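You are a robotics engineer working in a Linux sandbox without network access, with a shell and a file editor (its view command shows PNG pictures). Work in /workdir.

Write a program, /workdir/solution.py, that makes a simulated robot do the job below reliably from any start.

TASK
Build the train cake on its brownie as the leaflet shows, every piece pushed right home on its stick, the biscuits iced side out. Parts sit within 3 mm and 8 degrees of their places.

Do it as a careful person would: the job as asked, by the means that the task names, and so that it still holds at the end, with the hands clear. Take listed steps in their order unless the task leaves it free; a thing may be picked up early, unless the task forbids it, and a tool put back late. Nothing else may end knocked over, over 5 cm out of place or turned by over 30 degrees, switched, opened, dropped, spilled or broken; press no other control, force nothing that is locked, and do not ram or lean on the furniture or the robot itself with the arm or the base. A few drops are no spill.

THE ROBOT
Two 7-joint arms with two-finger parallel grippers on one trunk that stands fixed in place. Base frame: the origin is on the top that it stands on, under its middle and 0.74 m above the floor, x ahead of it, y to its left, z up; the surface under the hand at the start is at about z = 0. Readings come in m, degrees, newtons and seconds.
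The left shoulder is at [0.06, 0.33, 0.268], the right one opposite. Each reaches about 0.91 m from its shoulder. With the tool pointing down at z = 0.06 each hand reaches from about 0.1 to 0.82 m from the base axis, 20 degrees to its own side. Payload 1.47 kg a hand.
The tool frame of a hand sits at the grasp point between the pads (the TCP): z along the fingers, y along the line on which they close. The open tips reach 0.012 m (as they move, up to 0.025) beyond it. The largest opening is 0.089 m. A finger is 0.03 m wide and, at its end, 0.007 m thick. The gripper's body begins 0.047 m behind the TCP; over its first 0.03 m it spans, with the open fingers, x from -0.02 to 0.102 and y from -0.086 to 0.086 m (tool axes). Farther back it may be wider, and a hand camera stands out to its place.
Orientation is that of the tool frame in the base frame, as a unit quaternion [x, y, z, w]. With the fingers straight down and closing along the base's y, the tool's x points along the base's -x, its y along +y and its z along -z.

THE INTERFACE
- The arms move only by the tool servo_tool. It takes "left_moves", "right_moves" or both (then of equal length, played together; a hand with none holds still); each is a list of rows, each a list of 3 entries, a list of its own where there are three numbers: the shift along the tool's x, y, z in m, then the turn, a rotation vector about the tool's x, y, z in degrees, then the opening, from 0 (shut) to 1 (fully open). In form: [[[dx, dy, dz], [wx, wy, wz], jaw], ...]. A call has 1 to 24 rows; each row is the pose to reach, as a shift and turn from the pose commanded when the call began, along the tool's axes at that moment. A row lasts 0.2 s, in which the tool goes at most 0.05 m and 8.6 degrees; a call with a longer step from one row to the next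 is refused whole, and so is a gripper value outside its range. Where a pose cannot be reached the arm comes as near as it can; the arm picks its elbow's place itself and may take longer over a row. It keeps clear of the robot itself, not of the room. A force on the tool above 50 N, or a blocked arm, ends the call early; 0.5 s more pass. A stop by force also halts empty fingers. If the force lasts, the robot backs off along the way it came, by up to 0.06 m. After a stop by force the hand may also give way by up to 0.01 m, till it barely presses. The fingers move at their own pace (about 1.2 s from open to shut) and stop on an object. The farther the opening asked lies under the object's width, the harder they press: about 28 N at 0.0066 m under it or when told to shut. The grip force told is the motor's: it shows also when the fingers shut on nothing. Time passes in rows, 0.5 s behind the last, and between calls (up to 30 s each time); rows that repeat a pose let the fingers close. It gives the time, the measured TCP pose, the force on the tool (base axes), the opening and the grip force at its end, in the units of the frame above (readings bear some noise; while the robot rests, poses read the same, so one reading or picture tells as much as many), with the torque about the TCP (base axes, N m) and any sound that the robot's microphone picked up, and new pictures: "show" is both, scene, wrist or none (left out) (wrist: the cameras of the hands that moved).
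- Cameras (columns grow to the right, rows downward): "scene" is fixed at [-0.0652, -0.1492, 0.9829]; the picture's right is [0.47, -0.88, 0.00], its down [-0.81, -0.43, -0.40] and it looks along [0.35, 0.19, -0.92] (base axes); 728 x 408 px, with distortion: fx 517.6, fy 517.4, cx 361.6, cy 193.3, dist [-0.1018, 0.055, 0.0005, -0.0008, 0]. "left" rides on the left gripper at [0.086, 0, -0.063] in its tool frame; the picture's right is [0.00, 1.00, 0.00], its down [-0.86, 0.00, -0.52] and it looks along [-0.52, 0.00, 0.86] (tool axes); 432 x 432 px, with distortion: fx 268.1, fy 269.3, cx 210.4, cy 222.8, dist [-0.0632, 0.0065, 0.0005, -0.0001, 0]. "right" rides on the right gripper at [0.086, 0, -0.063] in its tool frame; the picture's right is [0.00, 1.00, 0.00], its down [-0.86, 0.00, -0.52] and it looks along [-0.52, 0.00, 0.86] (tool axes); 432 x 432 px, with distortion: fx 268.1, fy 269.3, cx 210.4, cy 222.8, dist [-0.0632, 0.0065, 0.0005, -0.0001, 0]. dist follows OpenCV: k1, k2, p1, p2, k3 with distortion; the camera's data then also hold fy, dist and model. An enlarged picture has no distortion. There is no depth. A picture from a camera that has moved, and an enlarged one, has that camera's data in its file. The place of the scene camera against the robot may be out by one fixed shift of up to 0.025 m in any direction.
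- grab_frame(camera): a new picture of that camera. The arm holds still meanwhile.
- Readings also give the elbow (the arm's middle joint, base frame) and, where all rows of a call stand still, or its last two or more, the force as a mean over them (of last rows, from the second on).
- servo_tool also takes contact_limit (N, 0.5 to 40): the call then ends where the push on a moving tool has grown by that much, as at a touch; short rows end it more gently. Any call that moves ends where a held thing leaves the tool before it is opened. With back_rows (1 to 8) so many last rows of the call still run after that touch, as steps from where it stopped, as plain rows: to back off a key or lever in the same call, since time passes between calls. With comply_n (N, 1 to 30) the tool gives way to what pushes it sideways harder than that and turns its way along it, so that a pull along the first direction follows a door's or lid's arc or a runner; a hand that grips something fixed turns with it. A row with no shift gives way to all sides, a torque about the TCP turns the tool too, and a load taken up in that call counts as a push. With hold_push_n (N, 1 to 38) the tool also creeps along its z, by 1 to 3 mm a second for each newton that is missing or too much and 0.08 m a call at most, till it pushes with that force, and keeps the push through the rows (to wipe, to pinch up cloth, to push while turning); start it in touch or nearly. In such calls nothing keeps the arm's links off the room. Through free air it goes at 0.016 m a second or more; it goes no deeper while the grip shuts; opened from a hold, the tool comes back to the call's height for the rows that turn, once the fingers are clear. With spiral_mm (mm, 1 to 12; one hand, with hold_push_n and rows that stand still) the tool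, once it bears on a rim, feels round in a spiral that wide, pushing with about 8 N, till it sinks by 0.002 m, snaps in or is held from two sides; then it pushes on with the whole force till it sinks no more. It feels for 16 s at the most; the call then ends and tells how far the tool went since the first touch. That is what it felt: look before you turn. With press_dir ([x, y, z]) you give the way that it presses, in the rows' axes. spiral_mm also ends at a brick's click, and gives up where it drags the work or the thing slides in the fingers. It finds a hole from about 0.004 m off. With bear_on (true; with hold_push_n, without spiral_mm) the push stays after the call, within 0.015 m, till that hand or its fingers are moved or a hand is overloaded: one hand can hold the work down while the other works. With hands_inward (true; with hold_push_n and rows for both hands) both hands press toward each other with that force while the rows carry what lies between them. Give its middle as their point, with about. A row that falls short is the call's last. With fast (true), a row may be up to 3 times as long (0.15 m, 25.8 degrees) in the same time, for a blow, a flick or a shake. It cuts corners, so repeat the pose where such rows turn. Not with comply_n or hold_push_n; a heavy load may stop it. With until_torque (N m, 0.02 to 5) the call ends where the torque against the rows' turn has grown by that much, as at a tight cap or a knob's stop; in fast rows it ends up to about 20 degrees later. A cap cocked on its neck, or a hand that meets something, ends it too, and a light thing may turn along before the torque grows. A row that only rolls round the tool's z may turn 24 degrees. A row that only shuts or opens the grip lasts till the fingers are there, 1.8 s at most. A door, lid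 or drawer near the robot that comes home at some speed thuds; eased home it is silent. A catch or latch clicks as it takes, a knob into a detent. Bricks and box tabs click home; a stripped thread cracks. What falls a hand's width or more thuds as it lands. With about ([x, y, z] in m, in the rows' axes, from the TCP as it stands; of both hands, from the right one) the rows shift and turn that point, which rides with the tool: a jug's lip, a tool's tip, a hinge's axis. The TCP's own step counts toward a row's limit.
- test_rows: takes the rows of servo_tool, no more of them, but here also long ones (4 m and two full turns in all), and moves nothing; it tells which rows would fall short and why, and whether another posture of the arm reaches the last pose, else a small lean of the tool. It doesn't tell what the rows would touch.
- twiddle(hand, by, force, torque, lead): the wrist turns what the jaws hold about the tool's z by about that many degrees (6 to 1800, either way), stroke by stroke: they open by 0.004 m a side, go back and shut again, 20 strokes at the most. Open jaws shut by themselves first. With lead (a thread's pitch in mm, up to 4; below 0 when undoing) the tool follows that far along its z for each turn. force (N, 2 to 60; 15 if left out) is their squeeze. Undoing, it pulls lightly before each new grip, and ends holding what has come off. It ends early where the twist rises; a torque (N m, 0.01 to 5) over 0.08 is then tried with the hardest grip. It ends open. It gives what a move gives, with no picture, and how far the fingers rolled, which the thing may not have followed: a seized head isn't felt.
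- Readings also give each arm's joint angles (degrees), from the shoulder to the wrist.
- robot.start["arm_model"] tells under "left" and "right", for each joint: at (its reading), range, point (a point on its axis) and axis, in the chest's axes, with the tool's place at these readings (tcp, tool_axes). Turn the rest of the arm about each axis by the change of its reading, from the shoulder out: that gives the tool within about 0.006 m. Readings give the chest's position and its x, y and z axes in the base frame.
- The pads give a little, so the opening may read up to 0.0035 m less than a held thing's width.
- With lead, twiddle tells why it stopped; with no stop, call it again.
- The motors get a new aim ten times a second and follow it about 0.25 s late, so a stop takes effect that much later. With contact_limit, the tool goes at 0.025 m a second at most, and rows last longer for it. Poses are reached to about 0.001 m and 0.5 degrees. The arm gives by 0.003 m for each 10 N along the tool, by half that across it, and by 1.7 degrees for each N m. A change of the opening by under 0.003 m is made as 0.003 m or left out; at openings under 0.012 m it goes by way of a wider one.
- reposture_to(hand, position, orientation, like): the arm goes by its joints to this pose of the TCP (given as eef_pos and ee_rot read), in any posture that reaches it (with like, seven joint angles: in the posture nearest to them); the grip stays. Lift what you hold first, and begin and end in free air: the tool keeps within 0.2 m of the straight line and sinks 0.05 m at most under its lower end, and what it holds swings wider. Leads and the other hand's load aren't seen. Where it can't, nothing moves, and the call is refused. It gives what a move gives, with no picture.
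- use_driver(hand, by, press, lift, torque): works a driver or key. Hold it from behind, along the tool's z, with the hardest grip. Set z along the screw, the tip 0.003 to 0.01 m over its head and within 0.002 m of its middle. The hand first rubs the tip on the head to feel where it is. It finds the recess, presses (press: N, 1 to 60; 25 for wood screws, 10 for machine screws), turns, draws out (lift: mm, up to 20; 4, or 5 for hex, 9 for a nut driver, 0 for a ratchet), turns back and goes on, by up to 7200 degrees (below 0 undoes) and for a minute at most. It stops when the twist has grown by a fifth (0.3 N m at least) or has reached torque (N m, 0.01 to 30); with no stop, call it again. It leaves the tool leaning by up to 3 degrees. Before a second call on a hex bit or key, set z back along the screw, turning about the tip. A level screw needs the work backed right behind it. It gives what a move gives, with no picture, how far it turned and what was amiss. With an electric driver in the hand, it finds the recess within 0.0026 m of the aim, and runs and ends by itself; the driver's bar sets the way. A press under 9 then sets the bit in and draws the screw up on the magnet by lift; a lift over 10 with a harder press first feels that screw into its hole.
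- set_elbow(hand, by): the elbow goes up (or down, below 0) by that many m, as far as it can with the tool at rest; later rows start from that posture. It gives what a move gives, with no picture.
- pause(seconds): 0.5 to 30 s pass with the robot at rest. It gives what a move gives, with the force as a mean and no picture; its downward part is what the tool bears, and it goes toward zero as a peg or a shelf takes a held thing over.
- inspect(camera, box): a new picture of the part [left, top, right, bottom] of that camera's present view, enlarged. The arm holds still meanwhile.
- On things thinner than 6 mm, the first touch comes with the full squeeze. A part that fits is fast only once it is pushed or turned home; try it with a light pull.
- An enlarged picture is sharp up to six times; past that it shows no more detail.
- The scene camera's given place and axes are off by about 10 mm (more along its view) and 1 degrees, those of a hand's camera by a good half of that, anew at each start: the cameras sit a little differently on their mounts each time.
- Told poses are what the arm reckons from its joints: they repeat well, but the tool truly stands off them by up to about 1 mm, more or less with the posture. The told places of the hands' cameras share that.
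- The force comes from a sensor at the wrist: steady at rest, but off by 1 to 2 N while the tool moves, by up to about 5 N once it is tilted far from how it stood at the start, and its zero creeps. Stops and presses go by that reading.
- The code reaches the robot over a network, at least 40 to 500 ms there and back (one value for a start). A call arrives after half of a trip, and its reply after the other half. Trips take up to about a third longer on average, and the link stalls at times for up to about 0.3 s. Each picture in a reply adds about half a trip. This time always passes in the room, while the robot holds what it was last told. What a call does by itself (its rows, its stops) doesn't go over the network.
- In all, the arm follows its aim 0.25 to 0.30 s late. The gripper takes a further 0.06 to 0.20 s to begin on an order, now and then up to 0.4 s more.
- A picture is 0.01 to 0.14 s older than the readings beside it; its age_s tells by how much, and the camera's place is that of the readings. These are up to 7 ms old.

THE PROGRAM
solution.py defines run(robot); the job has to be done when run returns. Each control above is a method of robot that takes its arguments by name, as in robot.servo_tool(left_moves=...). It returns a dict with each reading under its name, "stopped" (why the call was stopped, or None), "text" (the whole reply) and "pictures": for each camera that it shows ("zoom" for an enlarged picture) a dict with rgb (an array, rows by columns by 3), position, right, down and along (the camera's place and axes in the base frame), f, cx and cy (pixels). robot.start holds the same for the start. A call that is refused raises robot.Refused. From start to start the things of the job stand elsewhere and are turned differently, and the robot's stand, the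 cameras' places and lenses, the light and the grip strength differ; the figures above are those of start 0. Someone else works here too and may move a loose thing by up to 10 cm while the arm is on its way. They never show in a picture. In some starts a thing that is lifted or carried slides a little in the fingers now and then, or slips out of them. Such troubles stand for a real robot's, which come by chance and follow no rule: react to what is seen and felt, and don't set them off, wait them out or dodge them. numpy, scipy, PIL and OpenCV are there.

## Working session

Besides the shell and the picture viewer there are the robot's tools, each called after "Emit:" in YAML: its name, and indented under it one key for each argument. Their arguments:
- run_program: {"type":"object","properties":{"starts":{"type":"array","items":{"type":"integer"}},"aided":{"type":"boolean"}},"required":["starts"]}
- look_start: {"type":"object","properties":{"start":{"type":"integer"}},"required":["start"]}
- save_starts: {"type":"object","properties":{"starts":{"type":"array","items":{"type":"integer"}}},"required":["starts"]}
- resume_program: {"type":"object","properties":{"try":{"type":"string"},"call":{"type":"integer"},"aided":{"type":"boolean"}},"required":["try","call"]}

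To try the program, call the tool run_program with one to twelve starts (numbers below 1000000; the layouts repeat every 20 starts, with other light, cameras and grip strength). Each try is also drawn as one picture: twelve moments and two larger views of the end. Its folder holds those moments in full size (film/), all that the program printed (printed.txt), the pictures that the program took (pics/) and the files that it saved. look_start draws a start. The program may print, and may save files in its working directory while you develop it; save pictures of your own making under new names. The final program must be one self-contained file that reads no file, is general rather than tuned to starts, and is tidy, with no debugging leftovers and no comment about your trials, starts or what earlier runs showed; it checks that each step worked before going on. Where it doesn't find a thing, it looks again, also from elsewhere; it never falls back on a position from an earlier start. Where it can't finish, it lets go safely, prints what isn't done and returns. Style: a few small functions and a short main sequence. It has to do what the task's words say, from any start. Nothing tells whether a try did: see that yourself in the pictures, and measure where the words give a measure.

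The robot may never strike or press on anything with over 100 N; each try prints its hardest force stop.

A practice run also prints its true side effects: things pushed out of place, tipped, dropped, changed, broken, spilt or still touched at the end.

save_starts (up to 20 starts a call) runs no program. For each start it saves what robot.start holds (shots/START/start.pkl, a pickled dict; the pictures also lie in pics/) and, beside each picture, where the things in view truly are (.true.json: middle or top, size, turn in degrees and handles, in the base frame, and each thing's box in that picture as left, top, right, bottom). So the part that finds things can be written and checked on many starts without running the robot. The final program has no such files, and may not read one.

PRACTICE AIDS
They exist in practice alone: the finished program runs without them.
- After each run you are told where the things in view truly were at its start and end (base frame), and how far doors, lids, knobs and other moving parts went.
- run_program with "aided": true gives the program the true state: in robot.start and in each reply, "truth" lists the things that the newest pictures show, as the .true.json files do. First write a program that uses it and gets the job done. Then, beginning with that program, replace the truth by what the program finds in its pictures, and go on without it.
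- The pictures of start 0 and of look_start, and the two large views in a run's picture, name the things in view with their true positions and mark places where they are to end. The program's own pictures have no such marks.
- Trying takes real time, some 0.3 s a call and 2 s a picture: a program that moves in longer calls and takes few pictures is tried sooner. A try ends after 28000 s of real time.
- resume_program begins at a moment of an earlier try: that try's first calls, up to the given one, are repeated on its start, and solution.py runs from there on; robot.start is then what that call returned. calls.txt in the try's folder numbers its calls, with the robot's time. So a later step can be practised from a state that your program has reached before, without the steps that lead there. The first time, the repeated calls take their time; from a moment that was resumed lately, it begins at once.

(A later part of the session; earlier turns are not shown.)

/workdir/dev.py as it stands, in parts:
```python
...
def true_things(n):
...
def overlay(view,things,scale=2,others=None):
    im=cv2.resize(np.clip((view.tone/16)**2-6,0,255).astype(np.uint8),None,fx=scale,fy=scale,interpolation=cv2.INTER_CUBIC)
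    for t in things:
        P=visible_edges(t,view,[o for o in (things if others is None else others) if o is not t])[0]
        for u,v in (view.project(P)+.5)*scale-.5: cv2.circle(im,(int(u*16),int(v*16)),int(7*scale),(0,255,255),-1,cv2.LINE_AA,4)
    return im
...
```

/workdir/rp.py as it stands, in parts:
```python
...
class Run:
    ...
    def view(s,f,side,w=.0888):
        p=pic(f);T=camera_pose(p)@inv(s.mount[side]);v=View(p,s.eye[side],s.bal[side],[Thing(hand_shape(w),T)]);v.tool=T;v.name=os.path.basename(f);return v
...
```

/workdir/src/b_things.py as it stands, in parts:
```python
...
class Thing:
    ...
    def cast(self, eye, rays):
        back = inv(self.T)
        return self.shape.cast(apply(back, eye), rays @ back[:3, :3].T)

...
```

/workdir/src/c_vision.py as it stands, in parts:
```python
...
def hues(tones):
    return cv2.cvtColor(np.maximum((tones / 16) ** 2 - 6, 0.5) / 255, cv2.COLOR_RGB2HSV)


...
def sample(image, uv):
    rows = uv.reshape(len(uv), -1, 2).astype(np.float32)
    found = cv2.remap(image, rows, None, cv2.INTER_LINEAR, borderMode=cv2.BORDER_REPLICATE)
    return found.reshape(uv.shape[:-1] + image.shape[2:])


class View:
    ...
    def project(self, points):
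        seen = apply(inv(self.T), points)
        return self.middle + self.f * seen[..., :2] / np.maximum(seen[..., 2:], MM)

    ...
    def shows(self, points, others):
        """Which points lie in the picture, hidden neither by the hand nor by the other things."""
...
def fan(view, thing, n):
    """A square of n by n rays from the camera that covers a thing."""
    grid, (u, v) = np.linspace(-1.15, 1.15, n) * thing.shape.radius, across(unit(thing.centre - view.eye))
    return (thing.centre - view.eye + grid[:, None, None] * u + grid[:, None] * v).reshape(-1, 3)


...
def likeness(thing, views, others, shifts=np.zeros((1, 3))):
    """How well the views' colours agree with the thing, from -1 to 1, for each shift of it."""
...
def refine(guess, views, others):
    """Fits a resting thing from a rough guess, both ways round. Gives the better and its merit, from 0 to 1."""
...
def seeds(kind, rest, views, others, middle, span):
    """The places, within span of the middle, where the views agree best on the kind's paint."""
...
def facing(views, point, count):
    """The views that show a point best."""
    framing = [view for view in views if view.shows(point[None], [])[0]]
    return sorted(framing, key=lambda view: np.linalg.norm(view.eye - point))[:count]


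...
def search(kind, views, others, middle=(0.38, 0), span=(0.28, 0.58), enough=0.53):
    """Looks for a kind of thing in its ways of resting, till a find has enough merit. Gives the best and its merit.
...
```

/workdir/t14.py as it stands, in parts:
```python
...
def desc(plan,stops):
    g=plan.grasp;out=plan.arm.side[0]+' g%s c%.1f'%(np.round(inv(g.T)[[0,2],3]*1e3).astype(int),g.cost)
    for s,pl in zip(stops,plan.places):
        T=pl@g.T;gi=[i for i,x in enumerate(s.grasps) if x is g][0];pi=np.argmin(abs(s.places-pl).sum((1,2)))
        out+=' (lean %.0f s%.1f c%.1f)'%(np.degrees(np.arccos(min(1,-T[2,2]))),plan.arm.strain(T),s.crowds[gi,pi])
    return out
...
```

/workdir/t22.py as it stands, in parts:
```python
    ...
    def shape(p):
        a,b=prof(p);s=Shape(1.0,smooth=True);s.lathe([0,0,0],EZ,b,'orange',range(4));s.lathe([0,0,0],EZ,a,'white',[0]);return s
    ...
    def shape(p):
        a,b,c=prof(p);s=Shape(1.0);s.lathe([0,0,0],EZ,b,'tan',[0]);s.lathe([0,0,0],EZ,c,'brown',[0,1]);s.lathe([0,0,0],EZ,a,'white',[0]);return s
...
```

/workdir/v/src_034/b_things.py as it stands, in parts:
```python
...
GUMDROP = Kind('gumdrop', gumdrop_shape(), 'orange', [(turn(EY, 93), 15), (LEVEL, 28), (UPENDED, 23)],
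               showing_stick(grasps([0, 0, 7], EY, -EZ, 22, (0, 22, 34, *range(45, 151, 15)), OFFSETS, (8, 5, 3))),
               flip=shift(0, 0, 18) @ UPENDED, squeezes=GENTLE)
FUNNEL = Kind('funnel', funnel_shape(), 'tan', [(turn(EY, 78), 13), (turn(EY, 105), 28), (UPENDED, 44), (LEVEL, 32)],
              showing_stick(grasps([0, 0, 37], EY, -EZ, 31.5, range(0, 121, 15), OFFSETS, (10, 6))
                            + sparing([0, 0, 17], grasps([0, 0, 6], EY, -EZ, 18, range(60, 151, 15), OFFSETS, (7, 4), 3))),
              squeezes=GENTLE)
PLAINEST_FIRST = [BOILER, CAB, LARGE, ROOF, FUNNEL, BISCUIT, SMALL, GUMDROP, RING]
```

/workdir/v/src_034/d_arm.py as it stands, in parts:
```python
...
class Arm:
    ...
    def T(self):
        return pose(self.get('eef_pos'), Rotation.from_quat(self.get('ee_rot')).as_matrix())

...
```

```bash
cd /workdir; export OMP_NUM_THREADS=1 OPENBLAS_NUM_THREADS=1; python - <<'E'
s=open('t14.py').read()
s=s.replace("out+=' (lean %.0f s%.1f c%.1f)'%(","out+=' (az %.0f lean %.0f s%.1f c%.1f)'%(np.degrees(np.arctan2(T[1,0],T[0,0])),")
open('t14.py','w').write(s)
E
(for n in 0 1 2 3 5 6 7 9; do python t14.py $n 10 -1; python t14.py $n 11 -1; done > v/a.txt 2>&1 &); for n in 10 11 13 14 15 18 19; do python t14.py $n 10 -1; python t14.py $n 11 -1; done; sleep 15; cat v/a.txt
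```

```text
10 dome rest -1 yaw 20 SEAT short 0 r g[12 28] c2.7 (az -85 lean 22 s0.8 c0.0) (az 163 lean 22 s1.2 c1.5) 3s
10 funnel rest -1 yaw 20 SEAT short 0 l g[26 44] c0.7 (az 5 lean 33 s1.8 c0.7) (az 43 lean 45 s3.6 c0.0) 0s
11 dome rest -1 yaw 20 SEAT short 0 r g[12 28] c2.7 (az -45 lean 22 s0.8 c0.0) (az 179 lean 22 s1.3 c1.0) 2s
11 funnel rest -1 yaw 20 SEAT short 0 l g[21 44] c0.8 (az -5 lean 22 s0.8 c0.1) (az 44 lean 45 s3.3 c0.0) 0s
13 dome rest -1 yaw 20 SEAT short 0 r g[12 28] c2.7 (az -40 lean 22 s0.9 c0.0) (az 178 lean 22 s1.3 c1.0) 2s
13 funnel rest -1 yaw 20 SEAT short 0 l g[27 37] c0.8 (az -12 lean 25 s1.0 c0.1) (az 58 lean 60 s5.9 c0.0) 0s
14 dome rest -1 yaw 20 SEAT short 12 l g[-4 27] c2.1 (az -89 lean 48 s4.1 c0.4) (az -90 lean 45 s3.9 c2.3) 4s
14 funnel rest -1 yaw 20 SEAT short 0 l g[17 40] c0.7 (az -98 lean 33 s2.5 c0.2) (az 45 lean 45 s3.4 c0.0) 0s
15 dome rest -1 yaw 20 SEAT short 0 r g[12 28] c2.7 (az 112 lean 22 s0.8 c0.0) (az -178 lean 22 s1.4 c1.0) 2s
15 funnel rest -1 yaw 20 SEAT short 0 l g[23 37] c1.4 (az 159 lean 23 s3.6 c0.7) (az 167 lean 60 s5.9 c0.0) 1s
18 dome rest -1 yaw 20 SEAT short 0 r g[12 28] c2.7 (az 80 lean 22 s1.0 c0.0) (az 169 lean 22 s1.6 c1.5) 3s
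18 funnel rest -1 yaw 20 SEAT short 0 r g[21 44] c0.8 (az 93 lean 34 s2.2 c0.4) (az -71 lean 45 s3.3 c0.0) 0s
19 dome rest -1 yaw 20 SEAT short 0 r g[12 28] c2.7 (az -58 lean 22 s0.9 c0.0) (az 178 lean 22 s1.5 c1.0) 2s
19 funnel rest -1 yaw 20 SEAT short 0 l g[ 9 46] c0.7 (az 6 lean 37 s2.2 c0.5) (az 43 lean 30 s1.6 c0.0) 0s
0 dome rest -1 yaw 20 SEAT short 0 r g[12 28] c2.7 (az -2 lean 22 s1.0 c0.2) (az -179 lean 22 s1.3 c1.0) 3s
0 funnel rest -1 yaw 20 SEAT short 0 r g[21 44] c0.8 (az 101 lean 33 s3.0 c0.1) (az -44 lean 45 s3.4 c0.0) 0s
1 dome rest -1 yaw 20 SEAT short 0 r g[12 28] c2.7 (az 96 lean 22 s0.8 c0.0) (az 165 lean 22 s1.2 c1.5) 2s
1 funnel rest -1 yaw 20 SEAT short 0 l g[27 33] c0.1 (az -27 lean 18 s0.5 c0.5) (az 60 lean 60 s6.1 c0.1) 0s
2 dome rest -1 yaw 20 SEAT short 0 r g[12 28] c2.7 (az -68 lean 22 s0.8 c0.0) (az 167 lean 22 s1.2 c1.5) 3s
2 funnel rest -1 yaw 20 SEAT short 0 l g[17 40] c0.7 (az 76 lean 33 s2.3 c0.2) (az 47 lean 45 s3.5 c0.0) 0s
3 dome rest -1 yaw 20 SEAT short 0 r g[12 28] c2.7 (az -91 lean 22 s1.0 c0.0) (az 6 lean 22 s1.1 c1.0) 2s
3 funnel rest -1 yaw 20 SEAT short 0 r g[21 44] c0.8 (az 130 lean 33 s3.0 c0.1) (az -54 lean 45 s3.5 c0.0) 0s
5 dome rest -1 yaw 20 SEAT short 12 r g[-4 27] c2.1 (az 24 lean 48 s3.7 c0.4) (az -91 lean 45 s4.0 c2.3) 4s
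5 funnel rest -1 yaw 20 SEAT short 0 r g[21 40] c0.1 (az 156 lean 34 s3.4 c1.4) (az -46 lean 45 s3.5 c0.0) 1s
6 dome rest -1 yaw 20 SEAT short 0 r g[12 28] c2.7 (az -56 lean 22 s1.0 c0.0) (az -178 lean 22 s1.3 c1.0) 3s
6 funnel rest -1 yaw 20 lay0 l g[ 1 18] c3.1 (az -33 lean 15 s0.5 c0.8) (az -90 lean 12 s0.3 c0.2) -> SEAT short 0 l g[21 40] c0.1 (az -90 lean 33 s2.1 c0.0) (az 47 lean 45 s3.4 c0.0) 2s
7 dome rest -1 yaw 20 SEAT short 0 r g[12 28] c2.7 (az -66 lean 22 s1.0 c0.0) (az 179 lean 22 s1.6 c1.0) 2s
7 funnel rest -1 yaw 20 lay0 l g[14 18] c4.4 (az -15 lean 60 s5.8 c0.0) (az -90 lean 42 s2.9 c1.9) -> SEAT short 0 l g[21 40] c0.1 (az -90 lean 33 s2.4 c0.0) (az 59 lean 45 s3.4 c0.0) 0s
9 dome rest -1 yaw 20 SEAT short 0 r g[12 28] c2.7 (az -54 lean 22 s1.0 c0.0) (az 174 lean 22 s1.2 c1.0) 2s
9 funnel rest -1 yaw 20 SEAT short 0 l g[23 37] c1.4 (az 29 lean 23 s0.9 c0.7) (az 69 lean 60 s5.9 c0.0) 0s
```

```bash
cd /workdir; export OMP_NUM_THREADS=1 OPENBLAS_NUM_THREADS=1; cat t18.py; cat v/t18.txt | cut -c1-220
```

```text
"""replays the survey's search on a run's pictures"""
from rp import *
for run in sys.argv[1:]:
    r=Run(run);TT=true_things(r.n);t0=time.time()
    fs=[f for f in r.files if 'zoom' not in f and 'scene' not in f][2:20]
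    V=[r.view(f,'left' if 'left' in f else 'right') for f in fs]
    O=[t for t in TT if t.kind in (CHASSIS,LEAFLET)]+[Thing(stand_shape(),LEVEL)];out=[]
    for kind in sorted([s.kind for s in STEPS],key=PLAINEST_FIRST.index):
        p,m=search(kind,V,O)
        if p is None: out.append(kind.name+' NONE');continue
        d=min(np.linalg.norm(t.centre-p.centre) for t in TT+[p.at(shift(0,0,999))] if t.kind is kind)*1e3
        out.append('%s %.2f%s'%(kind.name[:5],m,' OFF%.0f'%d if d>11 else ''))
        if kind is LARGE:
            b,q=find_board(p,V,O+[p]);O+=[b]*int(q>.25);out.append('b %.2f'%q)
        O.append(p)
    print(run,'%.0fs'%(time.time()-t0),'; '.join(out),flush=True)
025_start12 35s boile 0.71; cab 0.66; large 0.64 OFF493; b 0.50; large 0.62; b 0.49; roof 0.70; funne 0.68 OFF1037; choco 0.64; small 0.62; small 0.62 OFF323; gumdr 0.79; ring  0.58 OFF653; ring  0.55
left 0.7985528695938168 [1.3  0.62 6.58]
right 0.8366804979253112 [ 4.07 -2.01  1.33]
025_start14 46s boile 0.63; cab 0.62; large 0.59; b 0.46; large 0.59; b 0.47; roof 0.64; funne 0.64; choco 0.66; small 0.57; small 0.54; gumdr 0.58; ring  0.56; ring  0.53
left 0.8245236122618061 [ 4.88 -1.59  5.13]
right 0.8217741935483871 [  3.21   4.73 -16.72]
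025_start15 201s boile 0.73; cab 0.68; large 0.60; b 0.45; large 0.57; b 0.50; roof 0.71; funne 0.27 OFF487; choco 0.68; small 0.61; small 0.45; gumdr 0.70; ring  0.57; ring  0.53
left 0.7978441127694859 [-0.24  4.01 -6.86]
right 0.8339914445541297 [ 1.82  2.92 -0.3 ]
025_start16 145s boile 0.78; cab 0.66; large 0.63; b 0.48; large 0.62; b 0.50; roof 0.77; funne 0.72; choco 0.69; small 0.58; small 0.58; gumdr 0.78; ring  0.61 OFF637; ring  0.58
left 0.7816652649285114 [-3.99 -2.82  1.68]
right 0.8017956971031679 [ 0.83 -6.28  6.25]
025_start17 45s boile 0.71; cab 0.62; large 0.66; b 0.44; large 0.62; b 0.47; roof 0.68; funne 0.63; choco 0.61; small 0.65; small 0.57; gumdr 0.65; ring  0.56 OFF658; ring  0.55
left 0.7828002610966057 [ 2.55 -2.48 -2.21]
right 0.809802963686696 [ 5.86  1.48 -5.47]
025_start18 54s boile 0.79; cab 0.67; large 0.63; b 0.56; large 0.63; b 0.48; roof 0.77; funne 0.73; choco 0.65; small 0.62; small 0.60; gumdr 0.60; ring  0.60; ring  0.53
left 0.8143824027072758 [ 3.06 -7.48 -1.84]
right 0.8231258366800536 [ 5.36  0.19 -8.27]
025_start19 37s boile 0.73; cab 0.63; large 0.64; b 0.47; large 0.59; b 0.44; roof 0.70; funne 0.65; choco 0.62; small 0.59; small 0.56; gumdr 0.70; ring  0.58; ring  0.56
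left 0.8148573302722204 [2.12 0.78 5.98]
right 0.8228891820580475 [-5.65 -3.11  7.32]
025_start46 35s boile 0.76; cab 0.69; large 0.61; b 0.46; large 0.59; b 0.48; roof 0.67; funne 0.65; choco 0.68; small 0.60; small 0.58; gumdr 0.77; ring  0.58; ring  0.54
left 0.7871842061234733 [4.34 1.44 3.96]
right 0.8203086112493778 [  1.95  -3.38 -10.85]
025_start49 51s boile 0.72; cab 0.62; large 0.61; b 0.49; large 0.58; b 0.46; roof 0.65; funne 0.64; choco 0.64; small 0.57; small 0.49; gumdr 0.77; ring  0.53; ring  0.50
024_start1 40s boile 0.73; cab 0.66; large 0.63; b 0.51; large 0.60; b 0.44; roof 0.64; funne 0.69; choco 0.58; small 0.60; small 0.55; gumdr 0.73; ring  0.56; ring  0.54
024_start2 39s boile 0.70; cab 0.64; large 0.59; b 0.44; large 0.59; b 0.50; roof 0.72; funne 0.60; choco 0.65; small 0.57; small 0.56; gumdr 0.64; ring  0.57; ring  0.50
024_start3 53s boile 0.58; cab 0.58; large 0.58; b 0.42; large 0.56; b 0.42; roof 0.72; funne 0.61; choco 0.60; small 0.50; small 0.50; gumdr 0.63; ring  0.52; ring  0.49
024_start4 47s boile 0.63; cab 0.63; large 0.59; b 0.39; large 0.58; b 0.40; roof 0.61; funne 0.63; choco 0.57; small 0.54; small 0.54; gumdr 0.66; ring  0.54 OFF636; ring  0.49
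024_start5 67s boile 0.68; cab 0.61; large 0.63; b 0.47; large 0.53; b 0.42; roof 0.67; funne 0.68; choco 0.60; small 0.59; small 0.52; gumdr 0.64; ring  0.46; ring  0.42
024_start6 40s boile 0.70; cab 0.70; large 0.61; b 0.47; large 0.59; b 0.45; roof 0.67; funne 0.66; choco 0.68; small 0.61; small 0.59; gumdr 0.80; ring  0.57; ring  0.54
024_start7 58s boile 0.64; cab 0.60; large 0.60; b 0.41; large 0.57; b 0.46; roof 0.68; funne 0.25 OFF28; choco 0.62; small 0.60; small 0.58; gumdr 0.59; ring  0.51; ring  0.50
024_start8 46s boile 0.68; cab 0.64; large 0.57; b 0.47; large 0.57; b 0.45; roof 0.68; funne 0.59; choco 0.58; small 0.54; small 0.54; gumdr 0.53; ring  0.56 OFF640; ring  0.54
024_start9 46s boile 0.60; cab 0.62; large 0.57; b 0.47; large 0.56; b 0.39; roof 0.65; funne 0.60; choco 0.64; small 0.54; small 0.47; gumdr 0.67; ring  0.54; ring  0.53
024_start10 45s boile 0.75; cab 0.62; large 0.66; b 0.47; large 0.61; b 0.45; roof 0.65; funne 0.64; choco 0.60; small 0.62; small 0.61; gumdr 0.66; ring  0.55; ring  0.54
```

```bash
cd /workdir; export OMP_NUM_THREADS=1 OPENBLAS_NUM_THREADS=1; grep -h 'found funnel' runs/024_start7/log.txt runs/025_start15/log.txt runs/034_start35/log.txt; cat > t25.py <<'E'
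from rp import *
run=sys.argv[1];kind={k.name:k for k in PLAINEST_FIRST}[sys.argv[2]]
r=Run(run);TT=true_things(r.n)
fs=[f for f in r.files if 'zoom' not in f and 'scene' not in f][2:20]
V=[r.view(f,'left' if 'left' in f else 'right') for f in fs]
t=[t for t in TT if t.kind is kind][0];O=[o for o in TT if o is not t]
near=facing(V,t.centre,8);print(t.centre*1e3,len(near))
f,m=refine(t,near,O);print('from truth',m,f.centre*1e3,likeness(f,near,O))
for rest in kind.rests:
    S=seeds(kind,rest,V,O,(0.38,0),(.28,.58));print(np.round(S[:,:2]*1e3).astype(int).tolist())
p,m=search(kind,V,O);print(m,p.centre*1e3)
ims=[]
for v in near[:6]:
    im=overlay(v,[f],3,O);u=(v.project(t.centre)*3).astype(int);im=cv2.copyMakeBorder(im,200,200,200,200,0)[u[1]:u[1]+400,u[0]:u[0]+400];ims.append(im[...,::-1])
cv2.imwrite('v/m.jpg',np.hstack(ims))
E
python t25.py 025_start15 funnel; cp v/m.jpg v/m1.jpg; python t25.py 024_start7 funnel; python -c "
import cv2,numpy as np
a,b=cv2.imread('v/m1.jpg'),cv2.imread('v/m.jpg');w=max(a.shape[1],b.shape[1]);p=lambda x:cv2.copyMakeBorder(x,0,0,0,w-x.shape[1],0);cv2.imwrite('v/m.jpg',np.vstack([p(a),p(b)]))"
```

```text
 402 found funnel 0.48 @[469.5 454.4 31.4]
 373 found funnel 0.70 @[280.8 380.3 19.1]
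 209 found funnel 0.66 @[280.0 377.5 20.1]
[280.1  378.98  19.02] 7
from truth 0.6517613966356693 [281.57 380.08  19.53] [0.72]
[[352, 439], [553, 577], [163, 345], [175, -184], [503, 527], [175, -115], [282, 546], [452, 489]]
[[169, 338], [553, 577], [182, -184], [352, 439], [503, 515], [289, 577], [452, 470], [182, -108]]
[[169, 338], [553, 577], [182, -177], [352, 439], [503, 515], [289, 577], [452, 470], [182, -108]]
[[358, 389], [591, 577], [226, -159], [534, 521], [163, 577], [220, 288], [270, 521], [169, 508]]
0.2735943304594386 [ 181.75 -179.28   21.1 ]
[469.  454.   29.9] 4
from truth 0.3590600266797738 [470.19 452.95  32.09] [0.26]
[[471, 452], [213, 351], [521, 533], [220, -196], [389, 439], [622, 577], [207, 263], [226, -115]]
[[471, 452], [220, 345], [226, -196], [220, 263], [389, 433], [503, 577], [572, 577], [628, 577]]
[[471, 452], [220, 351], [226, -196], [220, 263], [389, 433], [503, 577], [572, 577], [628, 577]]
[[471, 426], [396, 382], [245, 225], [251, 294], [660, 577], [257, -159], [264, -89], [163, 577]]
0.3630378331864438 [470.19 452.93  32.13]
```

View /workdir/v/m.jpg

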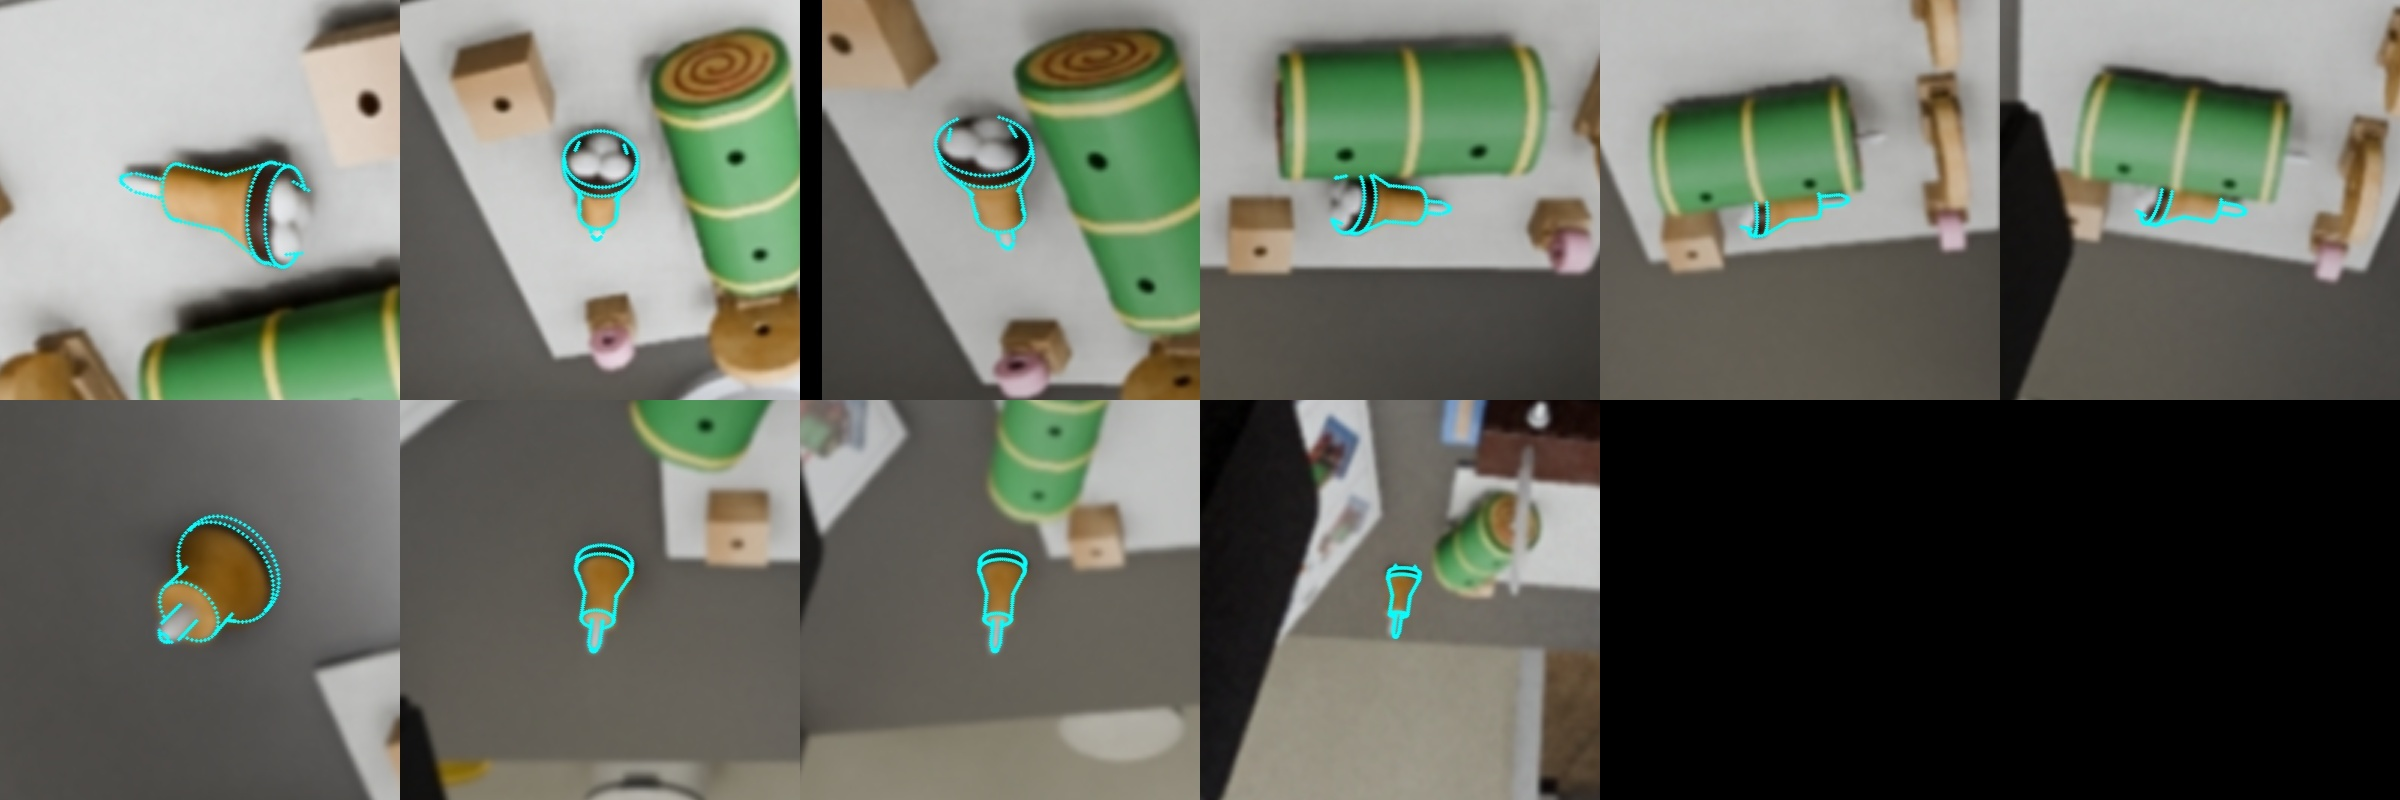

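```bash
cd /workdir; export OMP_NUM_THREADS=1 OPENBLAS_NUM_THREADS=1; cat > t26.py <<'E'
from rp import *
for run in sorted(glob.glob('runs/02[45]*/eyes.pkl')):
    run=run.split('/')[1];r=Run(run);TT=true_things(r.n)
    fs=[f for f in r.files if 'zoom' not in f and 'scene' not in f][2:20]
    V=[r.view(f,'left' if 'left' in f else 'right') for f in fs]
    out=run
    for kind,paint in((FUNNEL,'tan'),(GUMDROP,'orange'),(None,'tan')):
        ts=[t for t in TT if t.kind is kind and t.shape.radius>0 and (kind or abs(t.shape.high[2]-.032)<.001)]
        if not ts: continue
        t=ts[0];O=[o for o in TT if o is not t];near=facing(V,t.centre,8)
        if kind: t=refine(t,near,O)[0]
        H=[]
        for v in near:
            n=64 if kind else 150;rays=fan(v,t,n);d,p=t.cast(v.eye,rays);on=cv2.erode((p==paint).reshape(n,n).astype(np.uint8),np.ones((5,5))).ravel()>0
            if on.sum()<3: continue
            P=v.eye+rays[on]*d[on,None];P=P[v.shows(P,O)]
            if len(P): H.append(sample(hues(v.tone),v.project(P)))
        H=np.vstack(H);out+=' | h %s s %s'%(np.percentile(H[:,0],(5,50,95)).round().astype(int),np.percentile(H[:,1],(3,15,50,90)).round(2))
    print(out,flush=True)
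E
python t26.py
```

```text
024_start1 | h [32 33 34] s [0.34 0.39 0.46 0.62] | h [21 25 27] s [0.3  0.39 0.61 0.85] | h [28 31 33] s [0.13 0.19 0.38 0.51]
024_start10 | h [32 33 35] s [0.31 0.35 0.43 0.58] | h [22 24 27] s [0.26 0.37 0.53 0.69] | h [26 30 33] s [0.13 0.2  0.44 0.56]
024_start2 | h [32 34 36] s [0.37 0.4  0.52 0.69] | h [21 25 29] s [0.26 0.36 0.59 0.82] | h [23 30 33] s [0.13 0.22 0.49 0.69]
024_start3 | h [33 35 36] s [0.37 0.43 0.54 0.71] | h [22 25 28] s [0.29 0.35 0.54 0.76] | h [27 30 32] s [0.15 0.2  0.45 0.61]
024_start4 | h [32 33 35] s [0.33 0.37 0.44 0.58] | h [20 24 27] s [0.26 0.33 0.49 0.74] | h [28 30 32] s [0.15 0.24 0.46 0.58]
024_start5 | h [31 32 34] s [0.25 0.27 0.38 0.49] | h [19 22 25] s [0.19 0.22 0.35 0.61] | h [26 30 32] s [0.09 0.18 0.46 0.6 ]
024_start6 | h [ 29  34 177] s [0.   0.01 0.14 0.5 ] | h [22 24 26] s [0.26 0.34 0.55 0.7 ] | h [24 29 32] s [0.14 0.19 0.39 0.53]
024_start7 | h [35 35 36] s [0.49 0.63 0.73 0.84] | h [22 26 29] s [0.3  0.38 0.6  0.83] | h [26 30 33] s [0.15 0.21 0.46 0.6 ]
024_start8 | h [32 34 35] s [0.34 0.4  0.47 0.63] | h [22 26 29] s [0.31 0.42 0.61 0.91] | h [25 31 33] s [0.25 0.41 0.52 0.66]
024_start9 | h [33 34 36] s [0.4  0.44 0.54 0.68] | h [21 25 29] s [0.3  0.38 0.57 0.81] | h [28 32 34] s [0.13 0.26 0.44 0.54]
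025_start11 | h [33 34 35] s [0.38 0.45 0.56 0.71] | h [22 26 29] s [0.32 0.4  0.64 0.83] | h [25 30 32] s [0.18 0.23 0.45 0.6 ]
025_start12 | h [21 25 27] s [0.31 0.46 0.64 0.86] | h [28 31 35] s [0.16 0.22 0.39 0.55]
025_start13 | h [ 25  35 140] s [0.01 0.01 0.07 0.58] | h [23 26 28] s [0.33 0.43 0.61 0.84] | h [22 30 33] s [0.17 0.23 0.44 0.63]
025_start14 | h [31 33 35] s [0.29 0.32 0.42 0.55] | h [20 24 27] s [0.27 0.32 0.46 0.72] | h [27 31 34] s [0.14 0.2  0.42 0.56]
025_start15 | h [33 35 55] s [0.36 0.44 0.53 0.65] | h [21 26 29] s [0.28 0.37 0.6  0.84] | h [28 32 34] s [0.13 0.26 0.48 0.61]
025_start16 | h [33 34 35] s [0.34 0.39 0.46 0.58] | h [23 25 28] s [0.3  0.37 0.6  0.83] | h [28 31 33] s [0.15 0.24 0.4  0.5 ]
025_start17 | h [31 32 34] s [0.28 0.31 0.37 0.5 ] | h [21 23 25] s [0.25 0.3  0.41 0.65] | h [27 30 32] s [0.14 0.19 0.39 0.51]
025_start18 | h [33 34 35] s [0.4  0.44 0.52 0.65] | h [24 26 32] s [0.23 0.36 0.57 0.77] | h [27 32 34] s [0.15 0.2  0.42 0.55]
025_start19 | h [33 34 35] s [0.43 0.47 0.57 0.68] | h [23 25 27] s [0.33 0.4  0.6  0.77] | h [22 30 32] s [0.18 0.21 0.41 0.57]
025_start45 | h [32 33 34] s [0.31 0.33 0.41 0.53] | h [21 23 25] s [0.24 0.29 0.38 0.64] | h [26 30 32] s [0.13 0.2  0.43 0.56]
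025_start46 | h [29 33 39] s [0.04 0.31 0.45 0.6 ] | h [22 25 27] s [0.27 0.34 0.57 0.72] | h [26 30 33] s [0.15 0.2  0.4  0.54]
025_start49 | h [32 33 35] s [0.28 0.32 0.42 0.56] | h [22 24 26] s [0.26 0.36 0.53 0.65] | h [28 32 33] s [0.1  0.19 0.35 0.46]
```

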